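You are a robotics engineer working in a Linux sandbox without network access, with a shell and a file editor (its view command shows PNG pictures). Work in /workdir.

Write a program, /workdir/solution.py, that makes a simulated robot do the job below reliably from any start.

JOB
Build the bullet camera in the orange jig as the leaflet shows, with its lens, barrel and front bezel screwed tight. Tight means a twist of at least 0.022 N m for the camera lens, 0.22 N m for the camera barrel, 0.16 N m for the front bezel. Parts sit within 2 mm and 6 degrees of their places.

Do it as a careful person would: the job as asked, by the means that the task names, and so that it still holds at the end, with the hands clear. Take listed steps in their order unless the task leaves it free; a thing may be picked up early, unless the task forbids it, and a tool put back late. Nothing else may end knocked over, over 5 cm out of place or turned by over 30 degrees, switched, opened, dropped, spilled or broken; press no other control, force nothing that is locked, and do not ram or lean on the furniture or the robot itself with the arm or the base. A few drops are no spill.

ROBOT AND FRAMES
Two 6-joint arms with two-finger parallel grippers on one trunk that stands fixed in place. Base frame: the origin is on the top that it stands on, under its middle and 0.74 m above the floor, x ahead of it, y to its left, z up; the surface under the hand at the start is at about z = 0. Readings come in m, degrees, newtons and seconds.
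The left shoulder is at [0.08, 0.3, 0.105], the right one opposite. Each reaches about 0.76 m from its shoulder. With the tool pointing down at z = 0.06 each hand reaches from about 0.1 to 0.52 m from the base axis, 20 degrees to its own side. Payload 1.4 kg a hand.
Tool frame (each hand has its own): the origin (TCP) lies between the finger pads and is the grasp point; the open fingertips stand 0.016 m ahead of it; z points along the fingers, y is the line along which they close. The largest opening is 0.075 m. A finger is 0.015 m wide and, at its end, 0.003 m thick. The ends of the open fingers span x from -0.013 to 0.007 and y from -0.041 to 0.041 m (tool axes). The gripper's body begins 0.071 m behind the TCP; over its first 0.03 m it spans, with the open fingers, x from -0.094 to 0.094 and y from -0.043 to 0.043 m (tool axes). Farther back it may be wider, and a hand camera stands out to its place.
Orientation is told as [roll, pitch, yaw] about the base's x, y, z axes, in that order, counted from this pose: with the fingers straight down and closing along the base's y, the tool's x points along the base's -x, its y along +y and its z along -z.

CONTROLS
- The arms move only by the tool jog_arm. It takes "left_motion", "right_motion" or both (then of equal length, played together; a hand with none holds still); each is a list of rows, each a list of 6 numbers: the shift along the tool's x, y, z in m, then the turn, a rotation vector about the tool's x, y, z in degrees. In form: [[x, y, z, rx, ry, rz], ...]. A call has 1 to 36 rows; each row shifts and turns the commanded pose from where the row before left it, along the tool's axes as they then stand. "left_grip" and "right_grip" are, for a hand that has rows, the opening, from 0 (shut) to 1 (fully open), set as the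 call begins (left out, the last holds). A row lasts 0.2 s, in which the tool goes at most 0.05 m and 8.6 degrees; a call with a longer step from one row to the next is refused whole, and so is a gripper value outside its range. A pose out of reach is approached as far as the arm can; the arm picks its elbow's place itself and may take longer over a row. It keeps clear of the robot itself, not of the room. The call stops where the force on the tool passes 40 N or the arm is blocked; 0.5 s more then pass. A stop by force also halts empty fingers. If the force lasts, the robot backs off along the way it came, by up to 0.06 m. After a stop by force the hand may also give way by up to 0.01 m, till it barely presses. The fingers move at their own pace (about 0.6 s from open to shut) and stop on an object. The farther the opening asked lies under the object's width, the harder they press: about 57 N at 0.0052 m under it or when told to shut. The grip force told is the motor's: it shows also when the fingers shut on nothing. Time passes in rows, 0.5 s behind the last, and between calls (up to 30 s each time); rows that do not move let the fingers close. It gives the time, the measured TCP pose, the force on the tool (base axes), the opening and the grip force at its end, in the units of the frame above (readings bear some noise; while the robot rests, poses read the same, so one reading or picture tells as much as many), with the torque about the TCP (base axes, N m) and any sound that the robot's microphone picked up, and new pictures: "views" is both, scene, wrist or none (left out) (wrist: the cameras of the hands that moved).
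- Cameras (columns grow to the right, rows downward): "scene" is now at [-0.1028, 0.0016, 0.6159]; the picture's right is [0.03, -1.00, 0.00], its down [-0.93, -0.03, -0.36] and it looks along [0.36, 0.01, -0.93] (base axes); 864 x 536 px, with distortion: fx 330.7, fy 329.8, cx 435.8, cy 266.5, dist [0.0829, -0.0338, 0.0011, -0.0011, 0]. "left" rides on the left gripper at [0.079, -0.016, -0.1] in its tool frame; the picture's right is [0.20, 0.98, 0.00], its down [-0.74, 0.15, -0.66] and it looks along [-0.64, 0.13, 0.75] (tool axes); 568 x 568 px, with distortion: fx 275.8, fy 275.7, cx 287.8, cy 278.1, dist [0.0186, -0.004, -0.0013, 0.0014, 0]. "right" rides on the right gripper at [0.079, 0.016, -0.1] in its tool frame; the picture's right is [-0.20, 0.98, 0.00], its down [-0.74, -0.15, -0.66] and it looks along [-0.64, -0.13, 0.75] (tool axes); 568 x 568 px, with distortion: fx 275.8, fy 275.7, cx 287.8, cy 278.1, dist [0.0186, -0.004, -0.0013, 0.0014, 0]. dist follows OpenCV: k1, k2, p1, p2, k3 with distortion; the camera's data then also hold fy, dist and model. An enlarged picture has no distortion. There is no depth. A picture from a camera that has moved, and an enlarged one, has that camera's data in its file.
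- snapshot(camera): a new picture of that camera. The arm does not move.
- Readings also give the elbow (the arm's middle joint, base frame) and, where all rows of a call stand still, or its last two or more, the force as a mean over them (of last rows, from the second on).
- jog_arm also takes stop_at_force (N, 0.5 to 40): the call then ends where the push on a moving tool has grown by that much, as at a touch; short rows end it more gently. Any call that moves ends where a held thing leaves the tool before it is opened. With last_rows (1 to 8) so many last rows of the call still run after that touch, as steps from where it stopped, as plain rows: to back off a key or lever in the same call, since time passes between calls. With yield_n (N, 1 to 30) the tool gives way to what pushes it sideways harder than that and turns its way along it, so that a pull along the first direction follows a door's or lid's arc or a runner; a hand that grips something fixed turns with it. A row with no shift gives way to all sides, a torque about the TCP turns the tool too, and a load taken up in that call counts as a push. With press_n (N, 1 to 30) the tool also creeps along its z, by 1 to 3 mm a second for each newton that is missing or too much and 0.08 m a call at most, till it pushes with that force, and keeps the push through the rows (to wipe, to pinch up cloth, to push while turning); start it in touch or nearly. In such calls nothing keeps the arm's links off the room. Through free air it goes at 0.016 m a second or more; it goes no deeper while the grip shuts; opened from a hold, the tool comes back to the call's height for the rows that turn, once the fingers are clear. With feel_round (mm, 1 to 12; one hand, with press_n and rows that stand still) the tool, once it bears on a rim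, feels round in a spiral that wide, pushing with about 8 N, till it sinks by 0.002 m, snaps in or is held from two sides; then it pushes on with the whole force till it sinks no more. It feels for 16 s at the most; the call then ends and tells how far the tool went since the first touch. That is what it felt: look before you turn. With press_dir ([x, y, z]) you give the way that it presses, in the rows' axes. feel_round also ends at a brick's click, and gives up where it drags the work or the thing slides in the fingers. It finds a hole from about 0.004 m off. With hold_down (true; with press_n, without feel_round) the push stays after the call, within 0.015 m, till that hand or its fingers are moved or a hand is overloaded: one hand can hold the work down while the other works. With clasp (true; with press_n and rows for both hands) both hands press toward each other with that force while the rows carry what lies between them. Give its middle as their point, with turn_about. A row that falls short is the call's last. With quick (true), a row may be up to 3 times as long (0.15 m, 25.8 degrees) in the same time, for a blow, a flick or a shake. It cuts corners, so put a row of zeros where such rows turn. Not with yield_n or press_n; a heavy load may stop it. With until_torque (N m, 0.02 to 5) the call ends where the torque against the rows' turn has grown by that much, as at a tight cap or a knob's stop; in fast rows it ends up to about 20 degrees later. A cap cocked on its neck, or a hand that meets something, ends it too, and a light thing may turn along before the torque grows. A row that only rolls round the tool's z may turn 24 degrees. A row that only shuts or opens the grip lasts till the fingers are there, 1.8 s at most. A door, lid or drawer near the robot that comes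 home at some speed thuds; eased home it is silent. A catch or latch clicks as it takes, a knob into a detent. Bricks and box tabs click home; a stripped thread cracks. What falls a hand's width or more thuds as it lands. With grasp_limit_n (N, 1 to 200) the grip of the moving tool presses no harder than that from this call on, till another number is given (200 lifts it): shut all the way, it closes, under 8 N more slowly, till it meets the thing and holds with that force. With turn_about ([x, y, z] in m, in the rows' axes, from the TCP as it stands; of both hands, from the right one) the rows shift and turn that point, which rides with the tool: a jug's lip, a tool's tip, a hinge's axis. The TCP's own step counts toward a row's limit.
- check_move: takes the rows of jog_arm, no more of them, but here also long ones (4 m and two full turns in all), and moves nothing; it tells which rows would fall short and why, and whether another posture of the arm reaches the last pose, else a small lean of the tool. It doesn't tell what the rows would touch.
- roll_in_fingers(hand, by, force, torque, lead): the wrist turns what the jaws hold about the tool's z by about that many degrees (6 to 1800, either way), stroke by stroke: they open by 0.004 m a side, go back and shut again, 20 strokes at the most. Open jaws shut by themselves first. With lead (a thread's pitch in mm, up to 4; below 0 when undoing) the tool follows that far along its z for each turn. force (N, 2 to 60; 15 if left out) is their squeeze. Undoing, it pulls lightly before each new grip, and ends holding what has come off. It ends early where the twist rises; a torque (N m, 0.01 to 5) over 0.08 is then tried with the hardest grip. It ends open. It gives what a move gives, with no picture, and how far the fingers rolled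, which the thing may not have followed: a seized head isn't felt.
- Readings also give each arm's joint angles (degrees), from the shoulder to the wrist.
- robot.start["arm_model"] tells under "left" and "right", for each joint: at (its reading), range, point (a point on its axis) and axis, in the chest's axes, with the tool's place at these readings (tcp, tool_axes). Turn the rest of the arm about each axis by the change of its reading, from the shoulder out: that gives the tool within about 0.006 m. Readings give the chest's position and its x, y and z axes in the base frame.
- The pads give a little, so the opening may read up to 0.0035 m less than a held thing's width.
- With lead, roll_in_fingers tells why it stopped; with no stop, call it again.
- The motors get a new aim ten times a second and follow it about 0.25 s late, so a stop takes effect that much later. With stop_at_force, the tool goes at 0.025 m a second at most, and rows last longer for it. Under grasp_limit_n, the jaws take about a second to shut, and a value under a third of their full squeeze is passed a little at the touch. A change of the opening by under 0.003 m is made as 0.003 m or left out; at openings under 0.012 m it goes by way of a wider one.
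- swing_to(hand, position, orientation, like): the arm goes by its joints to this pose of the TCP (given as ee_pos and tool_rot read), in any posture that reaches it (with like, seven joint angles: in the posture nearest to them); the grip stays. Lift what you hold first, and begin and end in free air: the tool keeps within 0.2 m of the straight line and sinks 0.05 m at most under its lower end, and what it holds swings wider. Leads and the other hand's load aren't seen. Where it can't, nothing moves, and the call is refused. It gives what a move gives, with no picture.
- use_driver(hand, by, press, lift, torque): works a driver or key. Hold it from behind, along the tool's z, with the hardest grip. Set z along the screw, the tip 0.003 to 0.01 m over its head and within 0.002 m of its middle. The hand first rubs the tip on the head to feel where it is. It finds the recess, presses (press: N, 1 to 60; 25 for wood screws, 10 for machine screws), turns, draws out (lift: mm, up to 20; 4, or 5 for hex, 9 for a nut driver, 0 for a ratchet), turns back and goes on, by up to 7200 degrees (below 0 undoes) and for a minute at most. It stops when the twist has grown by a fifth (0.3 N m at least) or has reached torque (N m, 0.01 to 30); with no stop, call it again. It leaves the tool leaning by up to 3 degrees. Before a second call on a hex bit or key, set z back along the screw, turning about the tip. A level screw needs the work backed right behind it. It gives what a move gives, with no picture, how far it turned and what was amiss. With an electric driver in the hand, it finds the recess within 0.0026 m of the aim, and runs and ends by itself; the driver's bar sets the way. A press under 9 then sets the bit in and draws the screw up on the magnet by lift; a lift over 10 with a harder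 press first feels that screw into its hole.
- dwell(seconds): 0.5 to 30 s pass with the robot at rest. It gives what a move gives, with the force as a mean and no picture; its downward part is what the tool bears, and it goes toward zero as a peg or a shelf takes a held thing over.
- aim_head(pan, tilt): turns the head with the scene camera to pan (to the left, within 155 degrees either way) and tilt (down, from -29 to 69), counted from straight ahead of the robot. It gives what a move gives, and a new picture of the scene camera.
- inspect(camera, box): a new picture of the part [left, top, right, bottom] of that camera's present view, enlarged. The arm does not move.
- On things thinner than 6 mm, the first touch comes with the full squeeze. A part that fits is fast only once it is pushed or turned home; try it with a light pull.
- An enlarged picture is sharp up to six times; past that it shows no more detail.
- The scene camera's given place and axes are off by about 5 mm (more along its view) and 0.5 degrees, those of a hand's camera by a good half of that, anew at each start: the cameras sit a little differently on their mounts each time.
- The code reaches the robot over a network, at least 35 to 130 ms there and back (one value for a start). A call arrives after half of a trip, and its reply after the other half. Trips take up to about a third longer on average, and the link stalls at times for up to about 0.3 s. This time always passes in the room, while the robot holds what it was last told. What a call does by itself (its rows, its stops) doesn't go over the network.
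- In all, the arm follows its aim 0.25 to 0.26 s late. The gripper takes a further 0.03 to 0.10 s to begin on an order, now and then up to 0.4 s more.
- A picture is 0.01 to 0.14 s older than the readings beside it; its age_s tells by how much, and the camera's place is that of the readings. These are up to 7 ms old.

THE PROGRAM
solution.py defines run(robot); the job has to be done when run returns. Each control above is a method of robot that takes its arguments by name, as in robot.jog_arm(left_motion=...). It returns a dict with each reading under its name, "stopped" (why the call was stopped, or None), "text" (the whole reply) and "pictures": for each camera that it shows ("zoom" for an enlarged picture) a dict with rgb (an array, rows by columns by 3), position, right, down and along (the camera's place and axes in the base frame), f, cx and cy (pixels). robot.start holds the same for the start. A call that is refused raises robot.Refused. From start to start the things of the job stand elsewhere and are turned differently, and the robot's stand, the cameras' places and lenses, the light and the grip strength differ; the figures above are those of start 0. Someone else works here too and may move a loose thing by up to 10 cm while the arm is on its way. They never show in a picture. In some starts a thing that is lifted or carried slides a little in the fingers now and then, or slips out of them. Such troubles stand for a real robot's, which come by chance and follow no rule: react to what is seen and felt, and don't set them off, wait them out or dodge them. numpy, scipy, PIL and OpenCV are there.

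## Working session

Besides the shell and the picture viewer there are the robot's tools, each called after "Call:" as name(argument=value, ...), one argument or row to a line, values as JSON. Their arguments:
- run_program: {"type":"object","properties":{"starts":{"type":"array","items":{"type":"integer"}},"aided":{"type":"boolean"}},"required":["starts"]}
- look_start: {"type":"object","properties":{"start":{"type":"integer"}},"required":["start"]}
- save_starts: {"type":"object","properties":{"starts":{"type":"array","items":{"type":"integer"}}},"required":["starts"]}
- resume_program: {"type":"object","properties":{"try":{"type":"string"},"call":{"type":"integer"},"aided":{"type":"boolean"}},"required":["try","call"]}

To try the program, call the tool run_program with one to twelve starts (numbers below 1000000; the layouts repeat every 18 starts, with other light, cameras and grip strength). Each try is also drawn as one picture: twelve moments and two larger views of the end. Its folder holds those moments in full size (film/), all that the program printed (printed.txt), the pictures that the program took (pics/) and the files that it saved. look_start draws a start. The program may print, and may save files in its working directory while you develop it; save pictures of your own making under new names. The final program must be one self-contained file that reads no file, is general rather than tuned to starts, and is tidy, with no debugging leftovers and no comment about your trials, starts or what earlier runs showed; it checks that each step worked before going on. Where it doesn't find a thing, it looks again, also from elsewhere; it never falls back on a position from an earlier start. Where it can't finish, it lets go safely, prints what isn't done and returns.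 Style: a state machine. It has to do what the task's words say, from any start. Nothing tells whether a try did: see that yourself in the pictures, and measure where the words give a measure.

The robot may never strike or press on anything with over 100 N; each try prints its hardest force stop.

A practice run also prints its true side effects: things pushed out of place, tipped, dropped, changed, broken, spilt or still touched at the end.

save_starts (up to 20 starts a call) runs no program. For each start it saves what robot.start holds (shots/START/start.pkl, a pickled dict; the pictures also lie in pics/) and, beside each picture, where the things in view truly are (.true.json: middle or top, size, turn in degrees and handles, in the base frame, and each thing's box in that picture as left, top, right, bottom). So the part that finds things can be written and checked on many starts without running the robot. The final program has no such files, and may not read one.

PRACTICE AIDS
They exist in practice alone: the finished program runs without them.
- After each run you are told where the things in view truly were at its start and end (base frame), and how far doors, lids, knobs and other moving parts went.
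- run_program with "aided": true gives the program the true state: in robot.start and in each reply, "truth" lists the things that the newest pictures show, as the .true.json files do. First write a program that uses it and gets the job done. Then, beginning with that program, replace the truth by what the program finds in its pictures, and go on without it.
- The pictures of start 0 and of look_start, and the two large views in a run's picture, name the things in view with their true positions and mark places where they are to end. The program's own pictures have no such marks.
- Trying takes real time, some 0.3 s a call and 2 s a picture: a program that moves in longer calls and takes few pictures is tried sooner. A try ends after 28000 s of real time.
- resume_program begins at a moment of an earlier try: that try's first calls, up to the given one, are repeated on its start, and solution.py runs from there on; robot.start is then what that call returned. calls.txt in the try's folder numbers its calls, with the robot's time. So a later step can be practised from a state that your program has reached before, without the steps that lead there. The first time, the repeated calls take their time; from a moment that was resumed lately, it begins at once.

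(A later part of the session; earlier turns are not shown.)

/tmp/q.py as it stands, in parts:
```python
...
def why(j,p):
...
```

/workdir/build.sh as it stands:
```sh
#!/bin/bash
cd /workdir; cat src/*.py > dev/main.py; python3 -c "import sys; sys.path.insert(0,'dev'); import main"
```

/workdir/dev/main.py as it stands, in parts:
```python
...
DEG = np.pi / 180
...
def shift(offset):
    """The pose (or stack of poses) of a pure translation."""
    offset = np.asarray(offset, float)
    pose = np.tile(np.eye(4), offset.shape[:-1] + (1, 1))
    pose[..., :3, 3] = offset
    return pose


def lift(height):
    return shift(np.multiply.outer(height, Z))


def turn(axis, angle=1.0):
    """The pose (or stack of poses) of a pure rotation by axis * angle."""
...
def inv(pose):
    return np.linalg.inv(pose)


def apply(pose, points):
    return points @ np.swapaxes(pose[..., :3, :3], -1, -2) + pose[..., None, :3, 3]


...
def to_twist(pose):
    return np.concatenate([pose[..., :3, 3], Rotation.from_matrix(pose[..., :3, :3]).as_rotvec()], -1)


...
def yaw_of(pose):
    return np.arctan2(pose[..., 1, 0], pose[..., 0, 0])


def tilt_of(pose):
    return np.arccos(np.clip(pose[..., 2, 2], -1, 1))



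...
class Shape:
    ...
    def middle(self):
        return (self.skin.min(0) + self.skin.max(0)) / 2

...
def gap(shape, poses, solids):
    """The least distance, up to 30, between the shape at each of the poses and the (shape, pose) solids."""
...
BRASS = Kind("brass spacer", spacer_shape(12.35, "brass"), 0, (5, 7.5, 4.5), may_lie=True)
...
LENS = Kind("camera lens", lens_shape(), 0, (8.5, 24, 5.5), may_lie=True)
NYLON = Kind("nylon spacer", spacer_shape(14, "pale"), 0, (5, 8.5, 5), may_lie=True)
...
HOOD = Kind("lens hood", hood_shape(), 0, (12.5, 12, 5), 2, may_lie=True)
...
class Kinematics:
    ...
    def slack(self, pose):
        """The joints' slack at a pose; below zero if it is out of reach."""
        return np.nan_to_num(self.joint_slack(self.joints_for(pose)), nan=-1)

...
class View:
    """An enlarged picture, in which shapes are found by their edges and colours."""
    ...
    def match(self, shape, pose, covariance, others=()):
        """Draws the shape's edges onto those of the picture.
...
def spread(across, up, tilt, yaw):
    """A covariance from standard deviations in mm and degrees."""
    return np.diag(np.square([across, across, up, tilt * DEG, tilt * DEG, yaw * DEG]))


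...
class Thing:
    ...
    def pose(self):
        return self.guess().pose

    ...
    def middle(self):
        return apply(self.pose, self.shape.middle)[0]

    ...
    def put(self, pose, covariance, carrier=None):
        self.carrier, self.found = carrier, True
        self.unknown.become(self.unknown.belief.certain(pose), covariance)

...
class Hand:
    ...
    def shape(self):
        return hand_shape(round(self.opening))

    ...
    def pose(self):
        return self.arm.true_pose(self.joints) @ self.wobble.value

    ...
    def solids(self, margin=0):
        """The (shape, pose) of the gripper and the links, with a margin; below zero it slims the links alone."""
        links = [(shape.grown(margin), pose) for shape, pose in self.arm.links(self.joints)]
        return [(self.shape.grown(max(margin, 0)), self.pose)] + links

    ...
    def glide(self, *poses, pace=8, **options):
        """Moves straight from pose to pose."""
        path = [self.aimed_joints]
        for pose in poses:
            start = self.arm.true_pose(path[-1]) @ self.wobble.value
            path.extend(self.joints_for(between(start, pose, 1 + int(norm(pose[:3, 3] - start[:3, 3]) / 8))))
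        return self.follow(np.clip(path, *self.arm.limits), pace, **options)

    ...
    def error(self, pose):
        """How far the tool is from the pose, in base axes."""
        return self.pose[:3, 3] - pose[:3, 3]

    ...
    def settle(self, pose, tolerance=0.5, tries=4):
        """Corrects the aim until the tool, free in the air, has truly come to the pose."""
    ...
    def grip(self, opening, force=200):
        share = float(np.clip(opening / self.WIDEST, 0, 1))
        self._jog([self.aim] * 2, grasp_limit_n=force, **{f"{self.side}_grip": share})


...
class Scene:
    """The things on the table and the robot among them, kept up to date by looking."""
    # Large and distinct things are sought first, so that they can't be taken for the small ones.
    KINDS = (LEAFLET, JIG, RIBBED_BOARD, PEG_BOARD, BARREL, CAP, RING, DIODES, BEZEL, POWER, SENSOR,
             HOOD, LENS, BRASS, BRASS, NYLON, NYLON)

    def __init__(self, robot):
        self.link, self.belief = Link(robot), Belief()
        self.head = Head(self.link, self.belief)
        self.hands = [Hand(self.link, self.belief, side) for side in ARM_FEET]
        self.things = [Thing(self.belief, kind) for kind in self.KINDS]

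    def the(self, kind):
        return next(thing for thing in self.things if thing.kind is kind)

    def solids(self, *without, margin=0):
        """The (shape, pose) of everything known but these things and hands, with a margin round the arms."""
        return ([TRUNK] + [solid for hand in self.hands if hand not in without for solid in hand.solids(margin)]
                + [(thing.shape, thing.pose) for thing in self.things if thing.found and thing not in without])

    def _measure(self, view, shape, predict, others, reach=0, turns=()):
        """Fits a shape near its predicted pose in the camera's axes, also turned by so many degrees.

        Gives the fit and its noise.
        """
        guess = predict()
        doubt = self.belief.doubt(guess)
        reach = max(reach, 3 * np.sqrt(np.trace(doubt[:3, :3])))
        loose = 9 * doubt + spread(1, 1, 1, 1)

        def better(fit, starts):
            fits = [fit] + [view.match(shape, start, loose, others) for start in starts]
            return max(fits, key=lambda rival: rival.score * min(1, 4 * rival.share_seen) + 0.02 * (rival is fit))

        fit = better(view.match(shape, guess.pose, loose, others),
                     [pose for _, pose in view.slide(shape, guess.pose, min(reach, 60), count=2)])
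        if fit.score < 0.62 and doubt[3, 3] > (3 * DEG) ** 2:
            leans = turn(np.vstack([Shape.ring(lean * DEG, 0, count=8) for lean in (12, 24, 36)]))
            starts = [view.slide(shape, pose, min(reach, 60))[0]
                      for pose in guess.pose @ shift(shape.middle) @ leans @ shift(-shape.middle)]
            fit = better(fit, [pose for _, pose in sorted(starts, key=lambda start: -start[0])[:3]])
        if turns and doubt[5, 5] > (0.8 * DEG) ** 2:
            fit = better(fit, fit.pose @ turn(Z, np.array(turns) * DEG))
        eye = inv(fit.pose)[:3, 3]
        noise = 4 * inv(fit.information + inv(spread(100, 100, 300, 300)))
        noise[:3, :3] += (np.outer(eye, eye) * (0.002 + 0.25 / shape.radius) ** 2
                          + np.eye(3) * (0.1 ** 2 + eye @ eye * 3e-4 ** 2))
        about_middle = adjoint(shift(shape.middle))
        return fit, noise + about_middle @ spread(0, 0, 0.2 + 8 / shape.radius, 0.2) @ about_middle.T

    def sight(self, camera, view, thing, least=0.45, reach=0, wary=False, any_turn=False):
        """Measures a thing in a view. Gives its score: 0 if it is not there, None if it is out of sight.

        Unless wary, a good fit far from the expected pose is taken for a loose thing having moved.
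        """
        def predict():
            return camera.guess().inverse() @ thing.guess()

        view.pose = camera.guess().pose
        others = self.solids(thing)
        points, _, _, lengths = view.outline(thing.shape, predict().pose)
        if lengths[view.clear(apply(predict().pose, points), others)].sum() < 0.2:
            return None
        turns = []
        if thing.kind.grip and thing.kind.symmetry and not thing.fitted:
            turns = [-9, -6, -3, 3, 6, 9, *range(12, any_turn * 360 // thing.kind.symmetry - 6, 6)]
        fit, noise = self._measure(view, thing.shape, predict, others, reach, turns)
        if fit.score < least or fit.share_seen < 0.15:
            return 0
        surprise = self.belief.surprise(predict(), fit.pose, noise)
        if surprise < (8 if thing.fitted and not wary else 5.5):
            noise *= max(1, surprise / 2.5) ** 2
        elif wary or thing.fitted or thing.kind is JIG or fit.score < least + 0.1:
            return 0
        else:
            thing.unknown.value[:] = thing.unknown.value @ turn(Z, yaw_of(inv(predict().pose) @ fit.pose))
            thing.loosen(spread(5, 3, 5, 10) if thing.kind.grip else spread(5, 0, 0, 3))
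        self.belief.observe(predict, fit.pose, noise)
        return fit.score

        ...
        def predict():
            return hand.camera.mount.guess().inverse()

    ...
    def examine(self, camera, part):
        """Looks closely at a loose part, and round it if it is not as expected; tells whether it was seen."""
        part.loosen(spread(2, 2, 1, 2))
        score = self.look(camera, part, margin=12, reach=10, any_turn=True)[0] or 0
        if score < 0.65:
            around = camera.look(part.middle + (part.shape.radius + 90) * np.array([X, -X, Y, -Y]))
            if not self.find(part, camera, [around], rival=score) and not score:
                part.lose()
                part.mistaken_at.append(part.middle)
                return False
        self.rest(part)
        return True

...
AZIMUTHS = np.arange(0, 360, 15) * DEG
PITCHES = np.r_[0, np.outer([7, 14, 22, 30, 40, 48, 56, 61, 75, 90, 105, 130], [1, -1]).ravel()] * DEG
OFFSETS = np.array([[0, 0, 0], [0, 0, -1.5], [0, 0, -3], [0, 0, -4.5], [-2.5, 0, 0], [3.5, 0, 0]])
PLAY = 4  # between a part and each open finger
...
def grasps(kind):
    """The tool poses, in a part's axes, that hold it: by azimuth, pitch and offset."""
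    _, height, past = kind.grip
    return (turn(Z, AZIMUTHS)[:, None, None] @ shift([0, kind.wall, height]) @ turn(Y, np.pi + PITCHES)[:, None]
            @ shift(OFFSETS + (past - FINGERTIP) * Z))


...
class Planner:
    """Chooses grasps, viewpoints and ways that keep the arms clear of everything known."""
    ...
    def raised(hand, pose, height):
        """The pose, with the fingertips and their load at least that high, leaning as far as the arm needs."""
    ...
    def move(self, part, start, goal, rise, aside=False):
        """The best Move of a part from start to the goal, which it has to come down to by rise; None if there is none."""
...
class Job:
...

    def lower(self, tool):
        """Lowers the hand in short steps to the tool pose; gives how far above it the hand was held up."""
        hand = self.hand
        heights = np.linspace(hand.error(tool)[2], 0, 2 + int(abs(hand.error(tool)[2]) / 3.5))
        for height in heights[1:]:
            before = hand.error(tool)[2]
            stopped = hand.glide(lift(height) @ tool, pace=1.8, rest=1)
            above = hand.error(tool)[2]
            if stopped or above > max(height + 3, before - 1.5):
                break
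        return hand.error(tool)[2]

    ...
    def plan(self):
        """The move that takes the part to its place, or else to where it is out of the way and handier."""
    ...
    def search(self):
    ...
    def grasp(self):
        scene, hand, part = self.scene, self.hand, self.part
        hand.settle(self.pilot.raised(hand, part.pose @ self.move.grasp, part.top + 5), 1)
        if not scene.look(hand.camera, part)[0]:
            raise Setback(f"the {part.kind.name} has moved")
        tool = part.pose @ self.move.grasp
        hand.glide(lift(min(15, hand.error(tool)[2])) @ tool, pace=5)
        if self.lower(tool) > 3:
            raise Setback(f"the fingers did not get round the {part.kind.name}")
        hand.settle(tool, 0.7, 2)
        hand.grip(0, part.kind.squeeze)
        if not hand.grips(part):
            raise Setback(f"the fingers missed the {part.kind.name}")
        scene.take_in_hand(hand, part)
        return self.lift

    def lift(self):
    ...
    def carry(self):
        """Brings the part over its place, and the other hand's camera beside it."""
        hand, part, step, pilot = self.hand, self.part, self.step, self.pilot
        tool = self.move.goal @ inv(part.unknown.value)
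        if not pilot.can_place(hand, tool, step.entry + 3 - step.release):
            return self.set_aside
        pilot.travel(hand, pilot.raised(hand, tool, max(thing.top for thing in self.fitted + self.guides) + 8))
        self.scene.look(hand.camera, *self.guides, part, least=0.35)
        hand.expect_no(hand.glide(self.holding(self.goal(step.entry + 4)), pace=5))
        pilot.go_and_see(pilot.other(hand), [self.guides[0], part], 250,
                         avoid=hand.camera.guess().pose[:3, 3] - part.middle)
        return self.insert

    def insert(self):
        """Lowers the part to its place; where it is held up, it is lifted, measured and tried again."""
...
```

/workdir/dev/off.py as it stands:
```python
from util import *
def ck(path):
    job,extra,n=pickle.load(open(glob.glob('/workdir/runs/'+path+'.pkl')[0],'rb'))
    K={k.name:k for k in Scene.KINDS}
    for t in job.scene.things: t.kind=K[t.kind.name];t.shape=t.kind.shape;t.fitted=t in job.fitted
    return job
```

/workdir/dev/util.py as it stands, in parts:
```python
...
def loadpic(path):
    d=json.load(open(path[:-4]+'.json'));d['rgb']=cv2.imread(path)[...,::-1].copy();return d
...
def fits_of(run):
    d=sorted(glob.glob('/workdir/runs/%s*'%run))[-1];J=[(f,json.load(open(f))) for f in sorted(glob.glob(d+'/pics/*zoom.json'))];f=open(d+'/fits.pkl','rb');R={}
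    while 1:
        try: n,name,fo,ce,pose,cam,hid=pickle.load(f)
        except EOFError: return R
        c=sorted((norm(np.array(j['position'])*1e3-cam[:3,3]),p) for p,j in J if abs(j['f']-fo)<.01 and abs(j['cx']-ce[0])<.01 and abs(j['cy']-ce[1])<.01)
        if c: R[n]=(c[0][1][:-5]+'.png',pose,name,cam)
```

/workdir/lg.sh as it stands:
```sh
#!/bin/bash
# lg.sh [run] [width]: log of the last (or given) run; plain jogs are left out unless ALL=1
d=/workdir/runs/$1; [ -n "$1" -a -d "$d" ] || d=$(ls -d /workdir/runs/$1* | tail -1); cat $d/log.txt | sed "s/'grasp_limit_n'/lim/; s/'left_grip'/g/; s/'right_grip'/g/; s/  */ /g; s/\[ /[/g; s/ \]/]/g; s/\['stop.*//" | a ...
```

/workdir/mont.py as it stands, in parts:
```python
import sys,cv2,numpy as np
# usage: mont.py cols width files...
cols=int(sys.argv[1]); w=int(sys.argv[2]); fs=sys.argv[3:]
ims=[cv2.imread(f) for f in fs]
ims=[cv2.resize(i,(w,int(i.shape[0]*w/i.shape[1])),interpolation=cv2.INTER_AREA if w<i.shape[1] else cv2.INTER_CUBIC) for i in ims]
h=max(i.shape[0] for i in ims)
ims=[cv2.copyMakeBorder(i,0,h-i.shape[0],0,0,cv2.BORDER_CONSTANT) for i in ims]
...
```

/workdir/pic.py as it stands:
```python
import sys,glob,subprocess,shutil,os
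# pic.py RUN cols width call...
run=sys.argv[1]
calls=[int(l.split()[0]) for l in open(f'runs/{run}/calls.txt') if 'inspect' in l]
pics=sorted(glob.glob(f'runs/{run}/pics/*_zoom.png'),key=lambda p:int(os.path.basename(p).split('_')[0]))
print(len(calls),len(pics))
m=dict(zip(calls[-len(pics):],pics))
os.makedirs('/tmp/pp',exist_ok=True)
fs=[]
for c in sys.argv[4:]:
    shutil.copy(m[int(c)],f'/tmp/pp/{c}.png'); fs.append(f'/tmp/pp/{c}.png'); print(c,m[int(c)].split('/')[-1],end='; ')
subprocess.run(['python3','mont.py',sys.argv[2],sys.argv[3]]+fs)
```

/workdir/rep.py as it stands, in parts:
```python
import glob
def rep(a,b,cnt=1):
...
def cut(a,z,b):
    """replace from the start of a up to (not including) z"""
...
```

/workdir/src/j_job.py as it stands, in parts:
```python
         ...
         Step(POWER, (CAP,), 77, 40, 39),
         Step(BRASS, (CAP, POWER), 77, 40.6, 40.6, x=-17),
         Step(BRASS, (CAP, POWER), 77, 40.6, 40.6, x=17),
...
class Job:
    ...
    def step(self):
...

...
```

View /tmp/m.png

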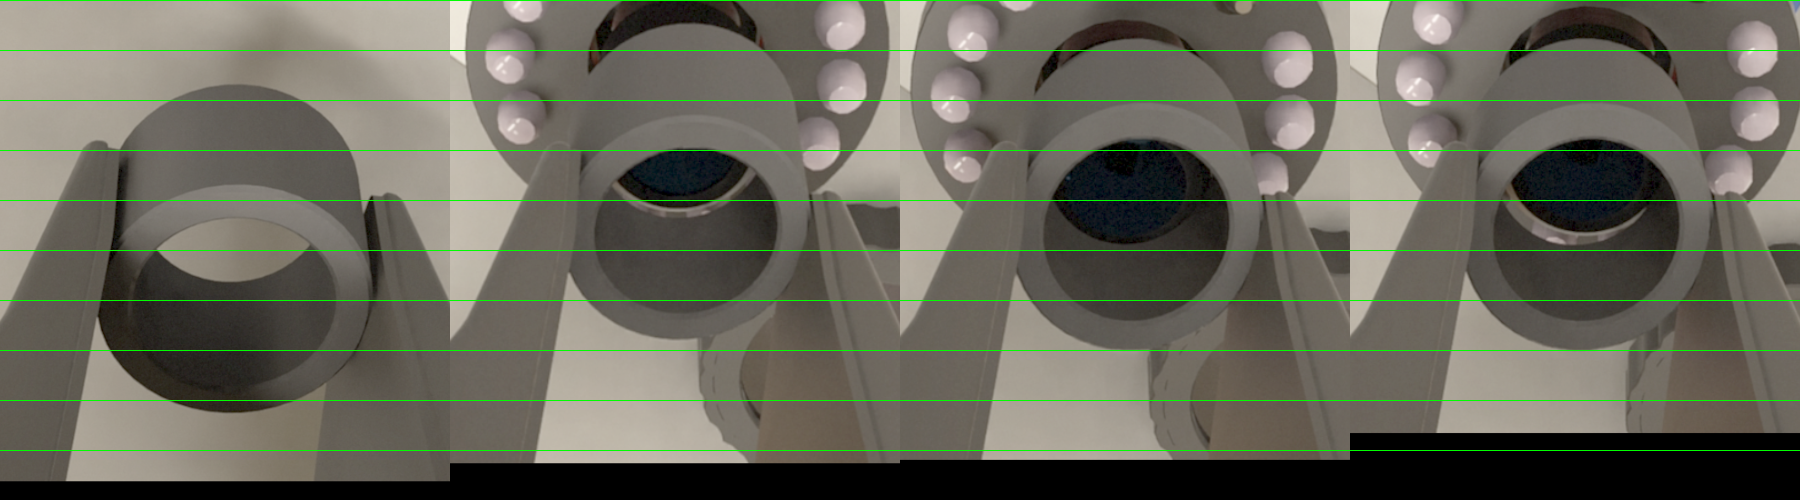

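```bash
cd /workdir; cat > /tmp/slide.py <<'E'
import glob,re,numpy as np,collections
S=collections.defaultdict(list)
for d in sorted(glob.glob('runs/04[0-9]*')):
    st=None
    try: lines=open(d+'/log.txt').readlines()
    except: continue
    for l in lines:
        m=re.match(r'\[\d+\] == (\w+) (\d+) (.*?) ([lr]) \d+s',l)
        if m: st,part,h=m[1],m[3],m[4];continue
        m=re.match(r'\[(\d+)\]\s+see (\w) (.*?) (ok|NO) s([\d.]+) v([\d.]+) m([\d.]+) \[(.*?)\].*#(\d+)',l)
        if m and st in('lift','carry','insert') and m[3]==part and m[2]==h:
            S[part].append(float(m[5]))
            if float(m[7])>4.5 or float(m[5])<0.5: print(d[5:],st,' '.join(l.split()[:1]),part,m[4],m[5],m[6],m[7],m[8],m[9])
for k,v in S.items(): print(k,np.percentile(v,[2,10,50]).round(2))
E
python3 /tmp/slide.py
```

```text
040_start11 lift [120] sealing ring ok 0.80 0.82 4.6 -0.3  2.8 -1.6 62
040_start33 insert [765] diode ring ok 0.74 0.95 4.9  0.1  3.5 -3.  369
040_start6 carry [277] tail cap ok 0.76 0.93 8.2 -0.1  0.8  1.  115
040_start6 carry [552] camera lens ok 0.85 0.79 8.9  0.1 -1.4 -0.6 238
040_start9 carry [103] tail cap ok 0.73 0.93 15.9  0.  -3.2  3.4 51
046_start21 insert [494] nylon spacer ok 0.77 0.58 5.0 -1.2  0.5 -0.1 197
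046_start21 insert [574] lens hood ok 0.70 0.78 8.0  0.1 -1.6  3.8 230
046_start21 carry [729] front bezel ok 0.73 0.91 9.1  0.  -1.4  1.5 269
046_start26 carry [539] lens hood ok 0.49 0.80 2.9 -0.4 -0.3  1.5 228
048_start55 insert [438] nylon spacer ok 0.77 0.57 9.4 2.9 2.4 0.6 184
048_start56 carry [393] camera lens ok 0.75 0.81 8.0 -0.  -1.4  0.3 168
049_start64 carry [576] nylon spacer ok 0.71 0.54 4.9 -0.3 -0.3 -3.3 226
049_start64 carry [829] front bezel ok 0.70 0.94 10.5  0.1 -1.6 -0.6 306
049_start67 carry [287] brass spacer ok 0.79 0.55 4.7 -0.1 -0.9  1.3 121
tail cap [0.65 0.68 0.73]
sealing ring [0.79 0.81 0.87]
power board [0.66 0.67 0.71]
brass spacer [0.65 0.72 0.8 ]
sensor board [0.69 0.71 0.76]
camera lens [0.64 0.69 0.75]
nylon spacer [0.67 0.72 0.81]
diode ring [0.7  0.72 0.79]
lens hood [0.53 0.61 0.68]
camera barrel [0.72 0.77 0.81]
front bezel [0.66 0.67 0.7 ]
```

```bash
cd /workdir; cat > /tmp/e2.py <<'E'
import sys; sys.path.insert(0,'/workdir')
from rep import *
cut('    def _measure(self','        def better(','''    def _measure(self, view, shape, predict, others, turns=(), play=0):
        """Fits a shape near its predicted pose in the camera's axes; gives the fit and its noise.

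        It is also tried turned by so many degrees, and play is a covariance that widens the search.
        """
        guess = predict()
        doubt = self.belief.doubt(guess) + play
        reach = min(60, 3 * np.sqrt(np.trace(doubt[:3, :3])))
        loose = 9 * doubt + spread(1, 1, 1, 1)

''')
rep('min(reach, 60)','reach',2)
rep('if fit.score < 0.62 and doubt','if fit.score < self.GOOD_FIT and doubt')
rep('least=0.45, reach=0, wary','least=0.45, wary')
rep('''        fit, noise = self._measure(view, thing.shape, predict, others, reach, turns)
''','''        fit, noise = self._measure(view, thing.shape, predict, others, turns)
        if fit.score < self.GOOD_FIT and thing.carrier is camera.carrier:
            slid = self._measure(view, thing.shape, predict, others, turns, self.SLIDING)
            fit, noise = slid if slid[0].score > max(0.55, fit.score + 0.1) else (fit, noise)
''')
rep('spread(5, 3, 5, 10) if thing','spread(5, 5, 6, 10) if thing')
rep('margin=12, reach=10, any_turn','margin=12, any_turn')
rep('''             HOOD, LENS, BRASS, BRASS, NYLON, NYLON)
''','''             HOOD, LENS, BRASS, BRASS, NYLON, NYLON)
    GOOD_FIT = 0.62
    SLIDING = spread(3, 3, 4, 2)  # how far a part may slide in the fingers
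''')
rep('for thing in self.fitted + self.guides) + 8))','for thing in self.fitted + self.guides) + 15))')
rep('''    def lower(self, tool):
''','''    def above(self, tool, height):
        """The tool pose so much higher; for an empty hand in the plane of its pads, so that they pass the part."""
        up = Z if self.hand.load else Z - tool[2, 1] * tool[:3, 1]
        return shift(up * height / up[2]) @ tool

    def lower(self, tool):
''')
rep('stopped = hand.glide(lift(height) @ tool, pace=1.8, rest=1)','stopped = hand.glide(self.above(tool, height), pace=1.8, rest=1)')
rep('''        hand.settle(self.pilot.raised(hand, part.pose @ self.move.grasp, part.top + 5), 1)
''','''        tool = part.pose @ self.move.grasp
        rise = self.pilot.raised(hand, tool, part.top + 5)[2, 3] - tool[2, 3]
        hand.settle(self.pilot.raised(hand, self.above(tool, rise), 0), 1)
''')
rep('hand.glide(lift(min(15, hand.error(tool)[2])) @ tool, pace=5)','hand.glide(self.above(tool, min(15, hand.error(tool)[2])), pace=5)')
E
python3 /tmp/e2.py; ./build.sh; cat > dev/tslide.py <<'E'
from off import *
import re
rng=np.random.default_rng(int(sys.argv[2]) if len(sys.argv)>2 else 0);run=sys.argv[1];F=fits_of(run)
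log=open(glob.glob('/workdir/runs/%s/log.txt'%run)[0]).read()
for n in re.findall(r'\[(\d+)\] == insert',log):
    pic=int(re.search(r'\[%d\] +see.*#(\d+)'%(int(n)+1),log)[1]);j=ck('%s/ck/%s'%(run,n));p=j.part;T0=p.unknown.value.copy()
    a=rng.uniform(-1,1);d=rng.uniform(4,11);r=rng.uniform(-15,15)
    p.unknown.value[:]=shift([d*np.sin(a),0,-d*np.cos(a)+10])@turn(Y,r*DEG)@lift(-10)@T0
    v=View(loadpic(F[pic][0]),j.hand.camera.guess().pose);t=time.time();s=j.scene.sight(j.hand.camera,v,p,least=0.35)
    E=inv(T0)@p.unknown.value;print(p.kind.name,'d%.0f r%.0f'%(d,r),'score %.2f'%s,(p.unknown.value[:3,3]-T0[:3,3]),'tilt %.1f yaw %.1f'%(tilt_of(E)/DEG,yaw_of(E)/DEG),'%.1fs'%(time.time()-t))
E
cd dev; python3 tslide.py 048_start60; python3 tslide.py 048_start56 1
```

```text
tail cap d6 r-14 score 0.69 [ 0.29 -0.02 -0.39] tilt 0.0 yaw -0.0 0.6s
sealing ring d10 r12 score 0.88 [ 0.63  0.09 -0.86] tilt 0.3 yaw 0.0 0.2s
power board d9 r1 score 0.70 [ 0.89 -0.16 -1.22] tilt 0.1 yaw -0.1 0.2s
brass spacer d10 r-15 score 0.75 [ 2.46 -0.48 -3.5 ] tilt 0.3 yaw 1.1 0.3s
brass spacer d4 r7 score 0.72 [ 0.74 -0.06 -0.99] tilt 0.7 yaw -0.2 0.1s
sensor board d10 r1 score 0.76 [ 0.17 -0.02 -0.24] tilt 0.1 yaw 0.0 0.4s
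camera lens d7 r-14 score 0.80 [-0.55  0.04  0.95] tilt 0.4 yaw 0.0 0.2s
nylon spacer d9 r4 score 0.00 [-5.25  0.   -6.81] tilt 4.4 yaw 0.0 0.0s
nylon spacer d7 r15 score 0.85 [ 2.21 -0.42 -3.22] tilt 0.9 yaw 0.4 0.1s
diode ring d9 r5 score 0.82 [ 0.8  -0.13 -1.13] tilt 0.1 yaw 0.0 0.1s
lens hood d7 r-11 score 0.78 [ 0.39 -0.03 -0.98] tilt 0.8 yaw -0.9 0.2s
camera barrel d8 r-6 score 0.76 [ 0.33  0.01 -0.5 ] tilt 0.1 yaw -0.1 0.2s
front bezel d10 r13 score 0.75 [ 0.27 -0.01 -0.3 ] tilt 0.5 yaw -0.9 0.3s
tail cap d11 r-11 score 0.67 [ 0.46 -0.   -0.66] tilt 0.1 yaw -0.0 0.5s
sealing ring d6 r-2 score 0.87 [ 0.74  0.1  -1.02] tilt 0.3 yaw -0.0 0.1s
power board d7 r1 score 0.68 [ 0.75 -0.14 -1.08] tilt 0.3 yaw -0.3 0.1sTraceback (most recent call last):
  File "/workdir/dev/tslide.py", line 10, in <module>
    E=inv(T0)@p.unknown.value;print(p.kind.name,'d%.0f r%.0f'%(d,r),'score %.2f'%s,(p.unknown.value[:3,3]-T0[:3,3]),'tilt %.1f yaw %.1f'%(tilt_of(E)/DEG,yaw_of(E)/DEG),'%.1fs'%(time.time()-t))
                                                                    ~~~~~~~~~~~~^~
TypeError: must be real number, not NoneType
```

```bash
cd /workdir; cat /tmp/q.py; for r in 049_start76 048_start58 046_start22; do echo "## $r"; ./lg.sh $r 170 | awk '/== choose 4/{f=1} /== carry 4/{f=0} f' | grep "plan\|SAY\|brass.*ok\|CHECK\|== grasp" | head -14; done
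```

```text
import sys; sys.path.insert(0,'/tmp')
from p import *
def why(j,p):
    s=j.scene;P=j.pilot
    print(p.kind.name,p.middle.round(),'tilt',round(tilt_of(p.pose)/DEG),p.pose[:3,2],[(t.kind.name,t.middle.round()) for t in s.things if t is not p and gap(p.shape,p.pose,[(t.shape,t.pose)])<30 or norm(t.middle-p.middle)<110])
    solids=s.solids(p,*s.hands)+[TABLE];T=p.pose@grasps(p.kind)
    for h in s.hands:
        h.troubles=[]
        c=P._strain(h,T,25)+weakness(p.kind)/2;k=np.isfinite(c)
        if not k.any(): print(h.side,'none');continue
        q=h.arm.joints_for(T[k]);o=P.other(h);sh=hand_shape(round(2*(p.kind.grip[0]+PLAY)))
        g1=gap(sh,T[k],solids);g2=gap(sh,h.arm.read_pose(q),FOOT_BOXES+o.arm.links(P.parked(o)))-6
        g3=np.min([gap(a,b,solids)-5 for a,b in h.arm.links(q)[1:]],0)
        I=np.argwhere(k);m=np.min([g1,g2,g3],0)
        print(h.side,k.sum(),(g1>.7).sum(),(g2>.7).sum(),(m>.7).sum())
        for i in np.argsort(-m)[:4]: print('   az %d pitch %d off %d'%(AZIMUTHS[I[i,0]]/DEG+.1,round(PITCHES[I[i,1]]/DEG),I[i,2]),'g %.1f %.1f %.1f c %.1f'%(g1[i],g2[i],g3[i],c[k][i]),(q[i]/DEG).round())
if __name__=='__main__':
  j=first('040_start18');why(j,j.scene.the(LENS))
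  j=first('040_start8');why(j,min((t for t in j.loose if t.kind is NYLON),key=lambda t:t.middle[0]))
  j=first('040_start4');[why(j,t) for t in j.loose if t.kind is BRASS]
## 049_start76
[289] plan brass spacer inf 3.2s None
[289] plan brass spacer inf 2.3s None
[296] SAY Setback: the brass spacer is not where it was.
[411] SAY Setback: the brass spacer was not found.
[444] plan brass spacer inf 4.0s None
[444] plan brass spacer inf 2.1s None
[447] see r brass spacer ok s0.87 v1.00 m0.3 [-0.5 0.7 -1.7] [130.8 -321.5 0.4] t0.4 y0.0 #239
[447] SAY Setback: there is no way to take the brass spacer.
[449] plan brass spacer inf 6.0s None
[449] plan brass spacer inf 6.1s None
[452] see r brass spacer ok s0.84 v0.71 m0.9 [1.6 1.7 -0.5] [132.2 -321.3 0.1] t0.3 y0.0 #240
[452] SAY Setback: there is no way to take the brass spacer.
[454] plan brass spacer 14.0 7.9s ('right', '', 'lean 30', '[-48. 2. 141. 64. -7. 17.]', '[20. 1. 126. 48. -30. 97.]')
[459] SAY Setback: the brass spacer is not where it was.
## 048_start58
[400] SAY Setback: the brass spacer was not found.
[559] SAY Setback: the brass spacer was not found.
[718] SAY Setback: the brass spacer was not found.
[873] SAY Setback: the brass spacer was not found.
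[968] SAY Setback: the brass spacer was not found.
[1115] SAY Setback: the brass spacer was not found.
[1253] SAY Setback: the brass spacer was not found.
[1408] SAY Setback: the brass spacer was not found.
[1571] SAY Setback: the brass spacer was not found.
[1641] see l brass spacer ok s0.83 v1.00 m0.7 [0.9 -1.6 11.8] [137.9 -324.2 -0.2] t1.4 y-0.0 #1145
[1641] plan brass spacer 16.9 2.0s ('right', '', 'lean 30', '[-46. 1. 142. 64. -8. 19.]', '[20. 2. 126. 48. -30. 97.]')
[1647] see r brass spacer ok s0.86 v1.00 m1.2 [-2.9 4.3 -0.3] [136.3 -328.6 -0.6] t1.0 y-0.0 #1146
[1648] == grasp 4 brass spacer r 5419s [279. -54. 57.] t0 y108.0 | [140. -319. 6.] t0 y-95.0
[1650] see r brass spacer ok s0.84 v1.00 m0.5 [-0. 0.1 -1.2] [136.4 -328.2 -0.] t0.0 y-0.0 #1147
## 046_start22
[308] see l brass spacer ok s0.82 v1.00 m2.6 [-3.8 -3.5 36.7] [135.2 -295.5 -0.] t0.7 y-0.0 #150
[308] plan brass spacer inf 3.9s None
[308] plan brass spacer inf 5.5s None
[308] plan brass spacer inf 4.6s None
[308] plan brass spacer inf 5.9s None
[308] plan brass spacer inf 4.1s None
[308] plan brass spacer inf 3.6s None
[308] plan brass spacer inf 13.6s None
[308] plan brass spacer inf 6.8s None
[308] plan brass spacer inf 7.2s None
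[308] plan brass spacer inf 5.6s None
[308] plan brass spacer inf 3.1s None
[308] plan brass spacer inf 8.3s None
[308] plan brass spacer inf 11.1s None
```

```bash
cd /workdir; cat /tmp/p.py | head -20; ls runs/049_start76/ck | sort -n | awk '$1+0>280 && $1+0<470' | tr '\n' ' '; ls runs/049_start67/ck | sort -n | awk '$1+0>340 && $1+0<400' | tr '\n' ' '; cat > /tmp/q2.py <<'E'
from q import *
j=ck('049_start76/ck/449');p=[t for t in j.loose if t.kind is BRASS][0];why(j,p)
for h in j.scene.hands: print(h.side,to_twist(h.arm.stand)/U,apply(h.arm.stand,h.arm.foot),h.arm.offset/DEG)
print(j.scene.the(JIG).middle)
E
cd /tmp; python3 q2.py
```

```text
import sys; sys.path.insert(0,'/workdir/dev')
from off import *
def first(run):
    for l in open('/workdir/runs/%s/log.txt'%run):
        if '== approach' in l: return ck(run+'/ck/'+l[1:l.index(']')])
if __name__=='__main__':
  for r in sys.argv[1:]:
    j=first(r);s=j.scene
    for h in s.hands: h.troubles=[]
    out=[];t0=time.time();n=0
    for k in BRASS,NYLON:
        a,b=[t for t in s.things if t.kind is k]
        if norm(a.middle-b.middle)<20 or not b.found: b.put(shift({'040_start4':[140,-319,0]}.get(r,[400,-500,0])),spread(1,1,1,1))
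    for t in j.loose: s.rest(t)
    while len(j.fitted)<13:
        st=j.step;j.choose();p=j.part;t1=time.time()
        m=j.plan() if n<4 else None
        t=p.kind.name.replace('camera ','')[:6]+' '+('%s%.0f/%.0f'%(m.hand.side[0],m.cost,180-tilt_of(m.grasp)/DEG) if m else 'NONE%s'%p.middle.round())
        if m and m.aside: out.append(t+' ASIDE%s t%d %.0fs'%(m.goal[:2,3].round(),tilt_of(m.goal)/DEG+.5,time.time()-t1));p.put(m.goal,spread(1,1,1,1));n+=1;continue
        out.append(t);n=0
286.pkl 289.pkl 296.pkl 300.pkl 411.pkl 415.pkl 444.pkl 447.pkl 449.pkl 452.pkl 454.pkl 459.pkl 461.pkl 350.pkl 353.pkl 356.pkl 375.pkl 379.pkl 381.pkl 385.pkl 387.pkl 390.pkl 392.pkl 396.pkl 398.pkl brass spacer [ 131. -322.    6.] tilt 0 [-0. -0.  1.] [('camera lens', array([ 220., -301.,   23.])), ('brass spacer', array([ 131., -322.,    6.]))]
left 131 2 0 0
   az 225 pitch -56 off 2 g -8.9 -7.7 25.0 c 5.3 [-73.  65.  40.  37.  47.  44.]
   az 225 pitch -56 off 1 g -9.7 -8.7 25.0 c 4.6 [-74.  65.  39.  37.  47.  43.]
   az 225 pitch -56 off 0 g -10.6 -9.7 25.0 c 4.2 [-74.  66.  39.  37.  47.  43.]
   az 225 pitch -56 off 4 g -10.1 -10.8 25.0 c 4.7 [-74.  66.  38.  38.  47.  43.]
right 69 0 44 0
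   az 285 pitch 30 off 4 g -0.6 2.3 25.0 c 4.1 [-54.   1. 144.  62.  -8.  19.]
   az 300 pitch 40 off 3 g -3.4 16.1 25.0 c 5.9 [-46.  15. 136.  67.  -7.  12.]
   az 285 pitch 40 off 3 g -3.4 2.0 25.0 c 5.9 [-56.  13. 139.  66. -10.  15.]
   az 285 pitch 40 off 2 g -4.5 1.3 25.0 c 5.3 [-56.  13. 139.  66. -10.  15.]
left [ 0.96  0.62 -2.71  0.36 -0.65  0.04] [[ 60.73 300.66  -0.16]] [ 0.08  0.59 -0.22  1.42  1.02  1.86]
right [ 4.26 -1.38 -4.04 -0.54 -0.65 -0.29] [[  62.7  -301.66   -0.54]] [-0.5  -0.08  0.81  1.89 -1.37 -0.92]
[271.52 -72.01   8.97]
```

```bash
cd /tmp; python3 - <<'E'
import re
s=open('/tmp/q.py').read()
s=s.replace("(q[i]/DEG).round())","(q[i]/DEG).round(),'slack %.1f'%(h.arm.slack(T[k][i])/DEG),[(n,round(float(g),1)) for n,so in zip(names,solids) for g in [gap(sh,T[k][i],[so])] if g<4])")
s=s.replace("    for h in s.hands:\n        h.troubles","    names=['trunk']+[t.kind.name for t in s.things if t.found and t is not p]+['table']\n    for h in s.hands:\n        h.troubles")
s=s.replace("T=p.pose@grasps(p.kind)","T=p.pose@turn(Z, 0 if p.kind.symmetry else np.arctan2(p.pose[2, 1], p.pose[2, 0]))@grasps(p.kind)")
open('/tmp/q.py','w').write(s)
E
cat >> q2.py <<'E'
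j=ck('049_start67/ck/387');p=[t for t in j.loose if t.kind is BRASS];[why(j,t) for t in p]
E
python3 q2.py; cd /workdir; python3 pic.py 049_start76 2 700 447 452
```

```text
brass spacer [ 131. -322.    6.] tilt 0 [-0. -0.  1.] [('camera lens', array([ 220., -301.,   23.])), ('brass spacer', array([ 131., -322.,    6.]))]
left 129 2 0 0
   az 210 pitch -56 off 2 g -8.9 -8.5 25.0 c 5.3 [-74.  62.  45.  32.  45.  41.] slack 32.1 [('peg board', -7.1), ('table', -8.9)]
   az 210 pitch -56 off 1 g -9.7 -9.5 25.0 c 4.6 [-74.  63.  45.  32.  45.  41.] slack 32.1 [('peg board', -8.2), ('table', -9.7)]
   az 210 pitch -56 off 0 g -10.6 -10.5 25.0 c 4.1 [-74.  63.  45.  32.  45.  41.] slack 32.2 [('peg board', -8.3), ('table', -10.6)]
   az 210 pitch -56 off 4 g -10.2 -11.5 25.0 c 4.7 [-74.  63.  44.  33.  45.  40.] slack 32.3 [('peg board', -10.2), ('table', -8.5)]
right 67 0 47 0
   az 270 pitch 30 off 4 g -0.6 4.7 25.0 c 4.1 [-53.   2. 143.  62.  -8.  18.] slack 3.1 [('table', -0.6)]
   az 270 pitch 40 off 3 g -3.4 2.4 25.0 c 5.9 [-55.  13. 138.  66. -10.  15.] slack 4.2 [('table', -3.4)]
   az 270 pitch 40 off 2 g -4.5 1.3 25.0 c 5.3 [-55.  13. 139.  66. -10.  15.] slack 4.2 [('table', -4.5)]
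   az 270 pitch 40 off 5 g -4.6 1.2 25.0 c 5.1 [-54.  12. 140.  65. -10.  15.] slack 3.6 [('table', -4.6)]
left [ 0.96  0.62 -2.71  0.36 -0.65  0.04] [[ 60.73 300.66  -0.16]] [ 0.08  0.59 -0.22  1.42  1.02  1.86]
right [ 4.26 -1.38 -4.04 -0.54 -0.65 -0.29] [[  62.7  -301.66   -0.54]] [-0.5  -0.08  0.81  1.89 -1.37 -0.92]
[271.52 -72.01   8.97]
brass spacer [ 379. -105.    5.] tilt 90 [-0.92 -0.39  0.  ] [('lens hood', array([345., -11.,   9.])), ('brass spacer', array([ 379., -105.,    5.])), ('nylon spacer', array([ 402., -169.,    7.]))]
left 320 2 320 2
   az 180 pitch -75 off 2 g 2.1 24.0 25.0 c 3.9 [-63.  59.  44.  76. -16.  93.] slack 9.5 [('table', 2.1)]
   az 180 pitch -61 off 2 g 0.9 24.0 25.0 c 4.1 [-67.  59.  49.  71. -31.  89.] slack 14.2 [('table', 0.9)]
   az 180 pitch -75 off 1 g 0.6 24.0 25.0 c 3.0 [-62.  59.  44.  75. -16.  93.] slack 9.8 [('table', 0.6)]
   az 180 pitch -56 off 2 g 0.5 24.0 25.0 c 4.4 [-68.  60.  50.  70. -36.  87.] slack 15.2 [('table', 0.5)]
right 240 3 240 3
   az 0 pitch 90 off 2 g 3.5 24.0 25.0 c 1.4 [30. 35. 84. 62. -1.  8.] slack 23.1 [('table', 3.5)]
   az 0 pitch 90 off 1 g 2.0 24.0 25.0 c 0.6 [30. 35. 84. 61. -1.  8.] slack 23.4 [('table', 2.0)]
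   az 0 pitch 75 off 2 g 1.8 24.0 25.0 c 2.4 [ 31.  21. 104.  40.   1.   9.] slack 43.2 [('table', 1.8)]
   az 0 pitch 90 off 5 g 0.5 24.0 25.0 c 1.1 [30. 34. 85. 61. -1.  8.] slack 24.2 [('table', 0.5)]
684 684
447 490_zoom.png; 452 495_zoom.png; 
```

```bash
cd /workdir; cat > /tmp/e3.py <<'E'
import sys; sys.path.insert(0,'/workdir')
from rep import *
rep('[7, 14, 22, 30, 40, 48,','[7, 14, 22, 28, 34, 41, 48,')
rep('OFFSETS = np.array([[0, 0, 0], [0, 0, -1.5], [0, 0, -3], [0, 0, -4.5], [-2.5, 0, 0], [3.5, 0, 0]])',
'''OFFSETS = np.array([[x, 0, z] for x, depths in ((0, (0, -1.5, -3, -4.5)), (-3, (0, -1.5)), (3.5, (0, -1.5)))
                    for z in depths])''')
E
python3 /tmp/e3.py; ./build.sh; cat > /tmp/q3.py <<'E'
from q import *
j=ck('049_start76/ck/449');p=j.part=[t for t in j.loose if t.kind is BRASS][0];why(j,p)
for x in 122,126,130,134,138:
    p.unknown.value[0,3]=x;t=time.time();m=j.plan();print(x,m and (round(m.cost,1),m.hand.side,m.aside,round(180-tilt_of(m.grasp)/DEG)),round(time.time()-t,1))
j=ck('049_start67/ck/387');p=j.part=[t for t in j.loose if t.kind is BRASS][0];why(j,p)
om=Planner.move
def mv(s,part,a,b,*r,**k):
    m=om(s,part,a,b,*r,**k);print('  move',a[:3,3].round(),round(tilt_of(a)/DEG),b[:3,3].round(),round(tilt_of(b)/DEG),m and round(m.cost,1));return m
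Planner.move=mv
print(j.making_room);j.making_room=False;m=j.plan()
E
cd /tmp; python3 q3.py
```

```text
brass spacer [ 131. -322.    6.] tilt 0 [-0. -0.  1.] [('camera lens', array([ 220., -301.,   23.])), ('brass spacer', array([ 131., -322.,    6.]))]
left 179 3 0 0
   az 210 pitch -56 off 2 g -8.9 -8.5 25.0 c 5.3 [-74.  62.  45.  32.  45.  41.] slack 32.1 [('peg board', -7.1), ('table', -8.9)]
   az 210 pitch -56 off 1 g -9.7 -9.5 25.0 c 4.6 [-74.  63.  45.  32.  45.  41.] slack 32.1 [('peg board', -8.2), ('table', -9.7)]
   az 210 pitch -56 off 0 g -10.6 -10.5 25.0 c 4.1 [-74.  63.  45.  32.  45.  41.] slack 32.2 [('peg board', -8.3), ('table', -10.6)]
   az 210 pitch -56 off 5 g -10.2 -10.8 25.0 c 5.1 [-74.  63.  44.  33.  45.  41.] slack 32.2 [('peg board', -10.2), ('table', -7.3)]
right 100 3 71 3
   az 270 pitch 34 off 3 g 4.2 4.5 25.0 c 5.5 [-53.   6. 141.  65.  -9.  17.] slack 3.4 []
   az 270 pitch 34 off 2 g 2.9 4.6 25.0 c 4.9 [-53.   6. 141.  64.  -9.  17.] slack 3.4 [('table', 2.9)]
   az 270 pitch 34 off 1 g 1.7 4.6 25.0 c 4.4 [-53.   6. 142.  64.  -9.  17.] slack 3.4 [('table', 1.7)]
   az 270 pitch 34 off 0 g 0.4 3.8 25.0 c 3.8 [-53.   6. 142.  64.  -9.  17.] slack 3.4 [('table', 0.4)]
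122 None 2.2
126 None 2.7
130 (np.float64(12.8), 'right', False, 34) 1.9
134 (np.float64(12.4), 'right', False, 28) 2.3
138 (np.float64(12.2), 'right', False, 34) 2.6
brass spacer [ 379. -105.    5.] tilt 90 [-0.92 -0.39  0.  ] [('lens hood', array([345., -11.,   9.])), ('brass spacer', array([ 379., -105.,    5.])), ('nylon spacer', array([ 402., -169.,    7.]))]
left 473 5 473 5
   az 180 pitch -75 off 2 g 2.1 24.0 25.0 c 3.9 [-63.  59.  44.  76. -16.  93.] slack 9.5 [('table', 2.1)]
   az 180 pitch -75 off 7 g 1.5 24.0 25.0 c 3.7 [-62.  59.  44.  76. -16.  93.] slack 9.6 [('table', 1.5)]
   az 180 pitch -61 off 7 g 1.2 24.0 25.0 c 4.1 [-66.  59.  49.  71. -31.  89.] slack 14.5 [('table', 1.2)]
   az 180 pitch -56 off 7 g 1.2 24.0 25.0 c 4.4 [-68.  60.  51.  70. -36.  88.] slack 15.5 [('table', 1.2)]
right 354 6 354 6
   az 0 pitch 90 off 2 g 3.5 24.0 25.0 c 1.4 [30. 35. 84. 62. -1.  8.] slack 23.1 [('table', 3.5)]
   az 0 pitch 90 off 7 g 2.0 24.0 25.0 c 1.5 [30. 34. 85. 61. -1.  8.] slack 23.9 [('table', 2.0)]
   az 0 pitch 90 off 1 g 2.0 24.0 25.0 c 0.6 [30. 35. 84. 61. -1.  8.] slack 23.4 [('table', 2.0)]
   az 0 pitch 90 off 5 g 2.0 24.0 25.0 c 0.9 [30. 36. 83. 62. -1.  8.] slack 23.0 [('table', 2.0)]
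False
  move [ 384. -103.    5.] 90 [279. -38.  51.] 0 None
  move [ 384. -103.    5.] 90 [ 384. -103.    5.] 90 4.7
  move [ 384. -103.    5.] 90 [155.  35.   0.] 0 None
  move [ 384. -103.    5.] 90 [  65. -100.    0.] 0 None
  move [ 384. -103.    5.] 90 [ 380. -100.    0.] 0 None
  move [ 384. -103.    5.] 90 [185.  65.   0.] 0 None
  move [ 384. -103.    5.] 90 [  80. -145.    0.] 0 None
  move [161.  34.   5.] 90 [279. -38.  51.] 0 None
  move [ 60. -97.   5.] 90 [279. -38.  51.] 0 None
  move [380. -94.   5.] 90 [279. -38.  51.] 0 None
  move [191.  65.   5.] 90 [279. -38.  51.] 0 None
  move [  75. -141.    5.] 90 [279. -38.  51.] 0 None
  move [151.  30.   5.] 90 [279. -38.  51.] 0 None
  move [ 70. -97.   5.] 90 [279. -38.  51.] 0 None
  move [ 385. -103.    5.] 90 [279. -38.  51.] 0 None
  move [182.  60.   5.] 90 [279. -38.  51.] 0 None
  move [  86. -143.    5.] 90 [279. -38.  51.] 0 None
  move [157.  29.   5.] 90 [279. -38.  51.] 0 None
  move [ 65. -94.   5.] 90 [279. -38.  51.] 0 None
  move [385. -97.   5.] 90 [279. -38.  51.] 0 None
  move [188.  60.   5.] 90 [279. -38.  51.] 0 None
  move [  81. -139.    5.] 90 [279. -38.  51.] 0 None
  move [160.  38.   5.] 90 [279. -38.  51.] 0 None
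  move [  59. -101.    5.] 90 [279. -38.  51.] 0 None
  move [376. -95.   5.] 90 [279. -38.  51.] 0 None
  move [190.  69.   5.] 90 [279. -38.  51.] 0 None
  move [  74. -145.    5.] 90 [279. -38.  51.] 0 None
  move [149.  34.   5.] 90 [279. -38.  51.] 0 None
  move [  71. -101.    5.] 90 [279. -38.  51.] 0 None
  move [ 382. -106.    5.] 90 [279. -38.  51.] 0 None
  move [179.  63.   5.] 90 [279. -38.  51.] 0 None
  move [  86. -147.    5.] 90 [279. -38.  51.] 0 None
  move [156.  41.   5.] 90 [279. -38.  51.] 0 None
  move [  62. -105.    5.] 90 [279. -38.  51.] 0 None
  move [ 374. -100.    5.] 90 [279. -38.  51.] 0 None
  move [185.  71.   5.] 90 [279. -38.  51.] 0 None
  move [  76. -150.    5.] 90 [279. -38.  51.] 0 None
  move [150.  39.   5.] 90 [279. -38.  51.] 0 None
  move [  68. -105.    5.] 90 [279. -38.  51.] 0 None
  move [ 377. -105.    5.] 90 [279. -38.  51.] 0 None
  move [180.  68.   5.] 90 [279. -38.  51.] 0 None
  move [  82. -151.    5.] 90 [279. -38.  51.] 0 None
```

```bash
cd /workdir; sed -i 's/77, 40.6, 40.6,/77, 47, 40.6,/' src/j_job.py; ./build.sh; cat > /tmp/q4.py <<'E'
from q import *
rng=np.random.default_rng(0)
def trial(path,kind,n):
    j=ck(path);p=j.part=[t for t in j.loose if t.kind is kind][0];j.making_room=False;assert j.step.kind is kind
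    for h in j.scene.hands: h.troubles=[]
    out=[]
    while len(out)<n:
        T=shift([rng.uniform(130,480),rng.uniform(-350,250),kind.grip[0]])@turn(Z,rng.uniform(0,6.28))@turn(X,np.pi/2)@shift(-kind.shape.middle)
        if gap(p.shape,T,j.scene.solids(p,*j.scene.hands))<8: continue
        p.put(T,spread(1,1,1,1));t=time.time();m=j.plan();out.append('%s/%.0fs'%('NONE%s'%p.middle.round() if not m else 'aside%.0f'%(tilt_of(m.goal)/DEG) if m.aside else 'ok',time.time()-t))
    print(kind.name,*out)
def at(run,n):
    return run+'/ck/'+re.search(r'\[(\d+)\] == choose %d '%n,open('/workdir/runs/%s/log.txt'%run).read())[1]
if __name__=='__main__':
  trial('049_start67/ck/387',BRASS,6);trial(at('048_start60',3),BRASS,5);trial(at('048_start60',7),NYLON,5);trial(at('048_start56',8),NYLON,5)
E
cd /tmp; time python3 q4.py
```

```text
Still running in the background as job /tmp/bash_jobs.1000/ed791094d61b (pid 1874).
```

```bash
cat /tmp/bash_jobs.1000/ed791094d61b/stdout /tmp/bash_jobs.1000/ed791094d61b/stderr; kill -- -$(cat /tmp/bash_jobs.1000/ed791094d61b/pid); top -bn1 | head -12
```

```text
top - 02:18:29 up 17:20,  0 users,  load average: 1.13, 0.99, 0.62
Tasks: 82 total, 1 running, 79 sleep, 0 d-sleep, 0 stopped, 2 zombie
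%Cpu(s):  2.2 us,  0.0 sy,  0.0 ni, 93.3 id,  2.2 wa,  0.0 hi,  0.0 si,  2.2 st 
MiB Mem :   3984.7 total,   3454.5 free,    416.6 used,    386.4 buff/cache     
MiB Swap:      0.0 total,      0.0 free,      0.0 used.   3568.2 avail Mem 

  PID USER      PR  NI    VIRT    RES    SHR S  %CPU  %MEM     TIME+ COMMAND
   15 root      20   0       0      0      0 I   4.9   0.0   0:20.50 rcu_preem+
    1 root      10 -10   67020  14764   9968 S   0.0   0.4   8:53.11 process_a+
    2 root      20   0       0      0      0 S   0.0   0.0   0:00.03 kthreadd
    3 root      20   0       0      0      0 S   0.0   0.0   0:00.00 pool_work+
    4 root       0 -20       0      0      0 I   0.0   0.0   0:00.00 kworker/R+
```

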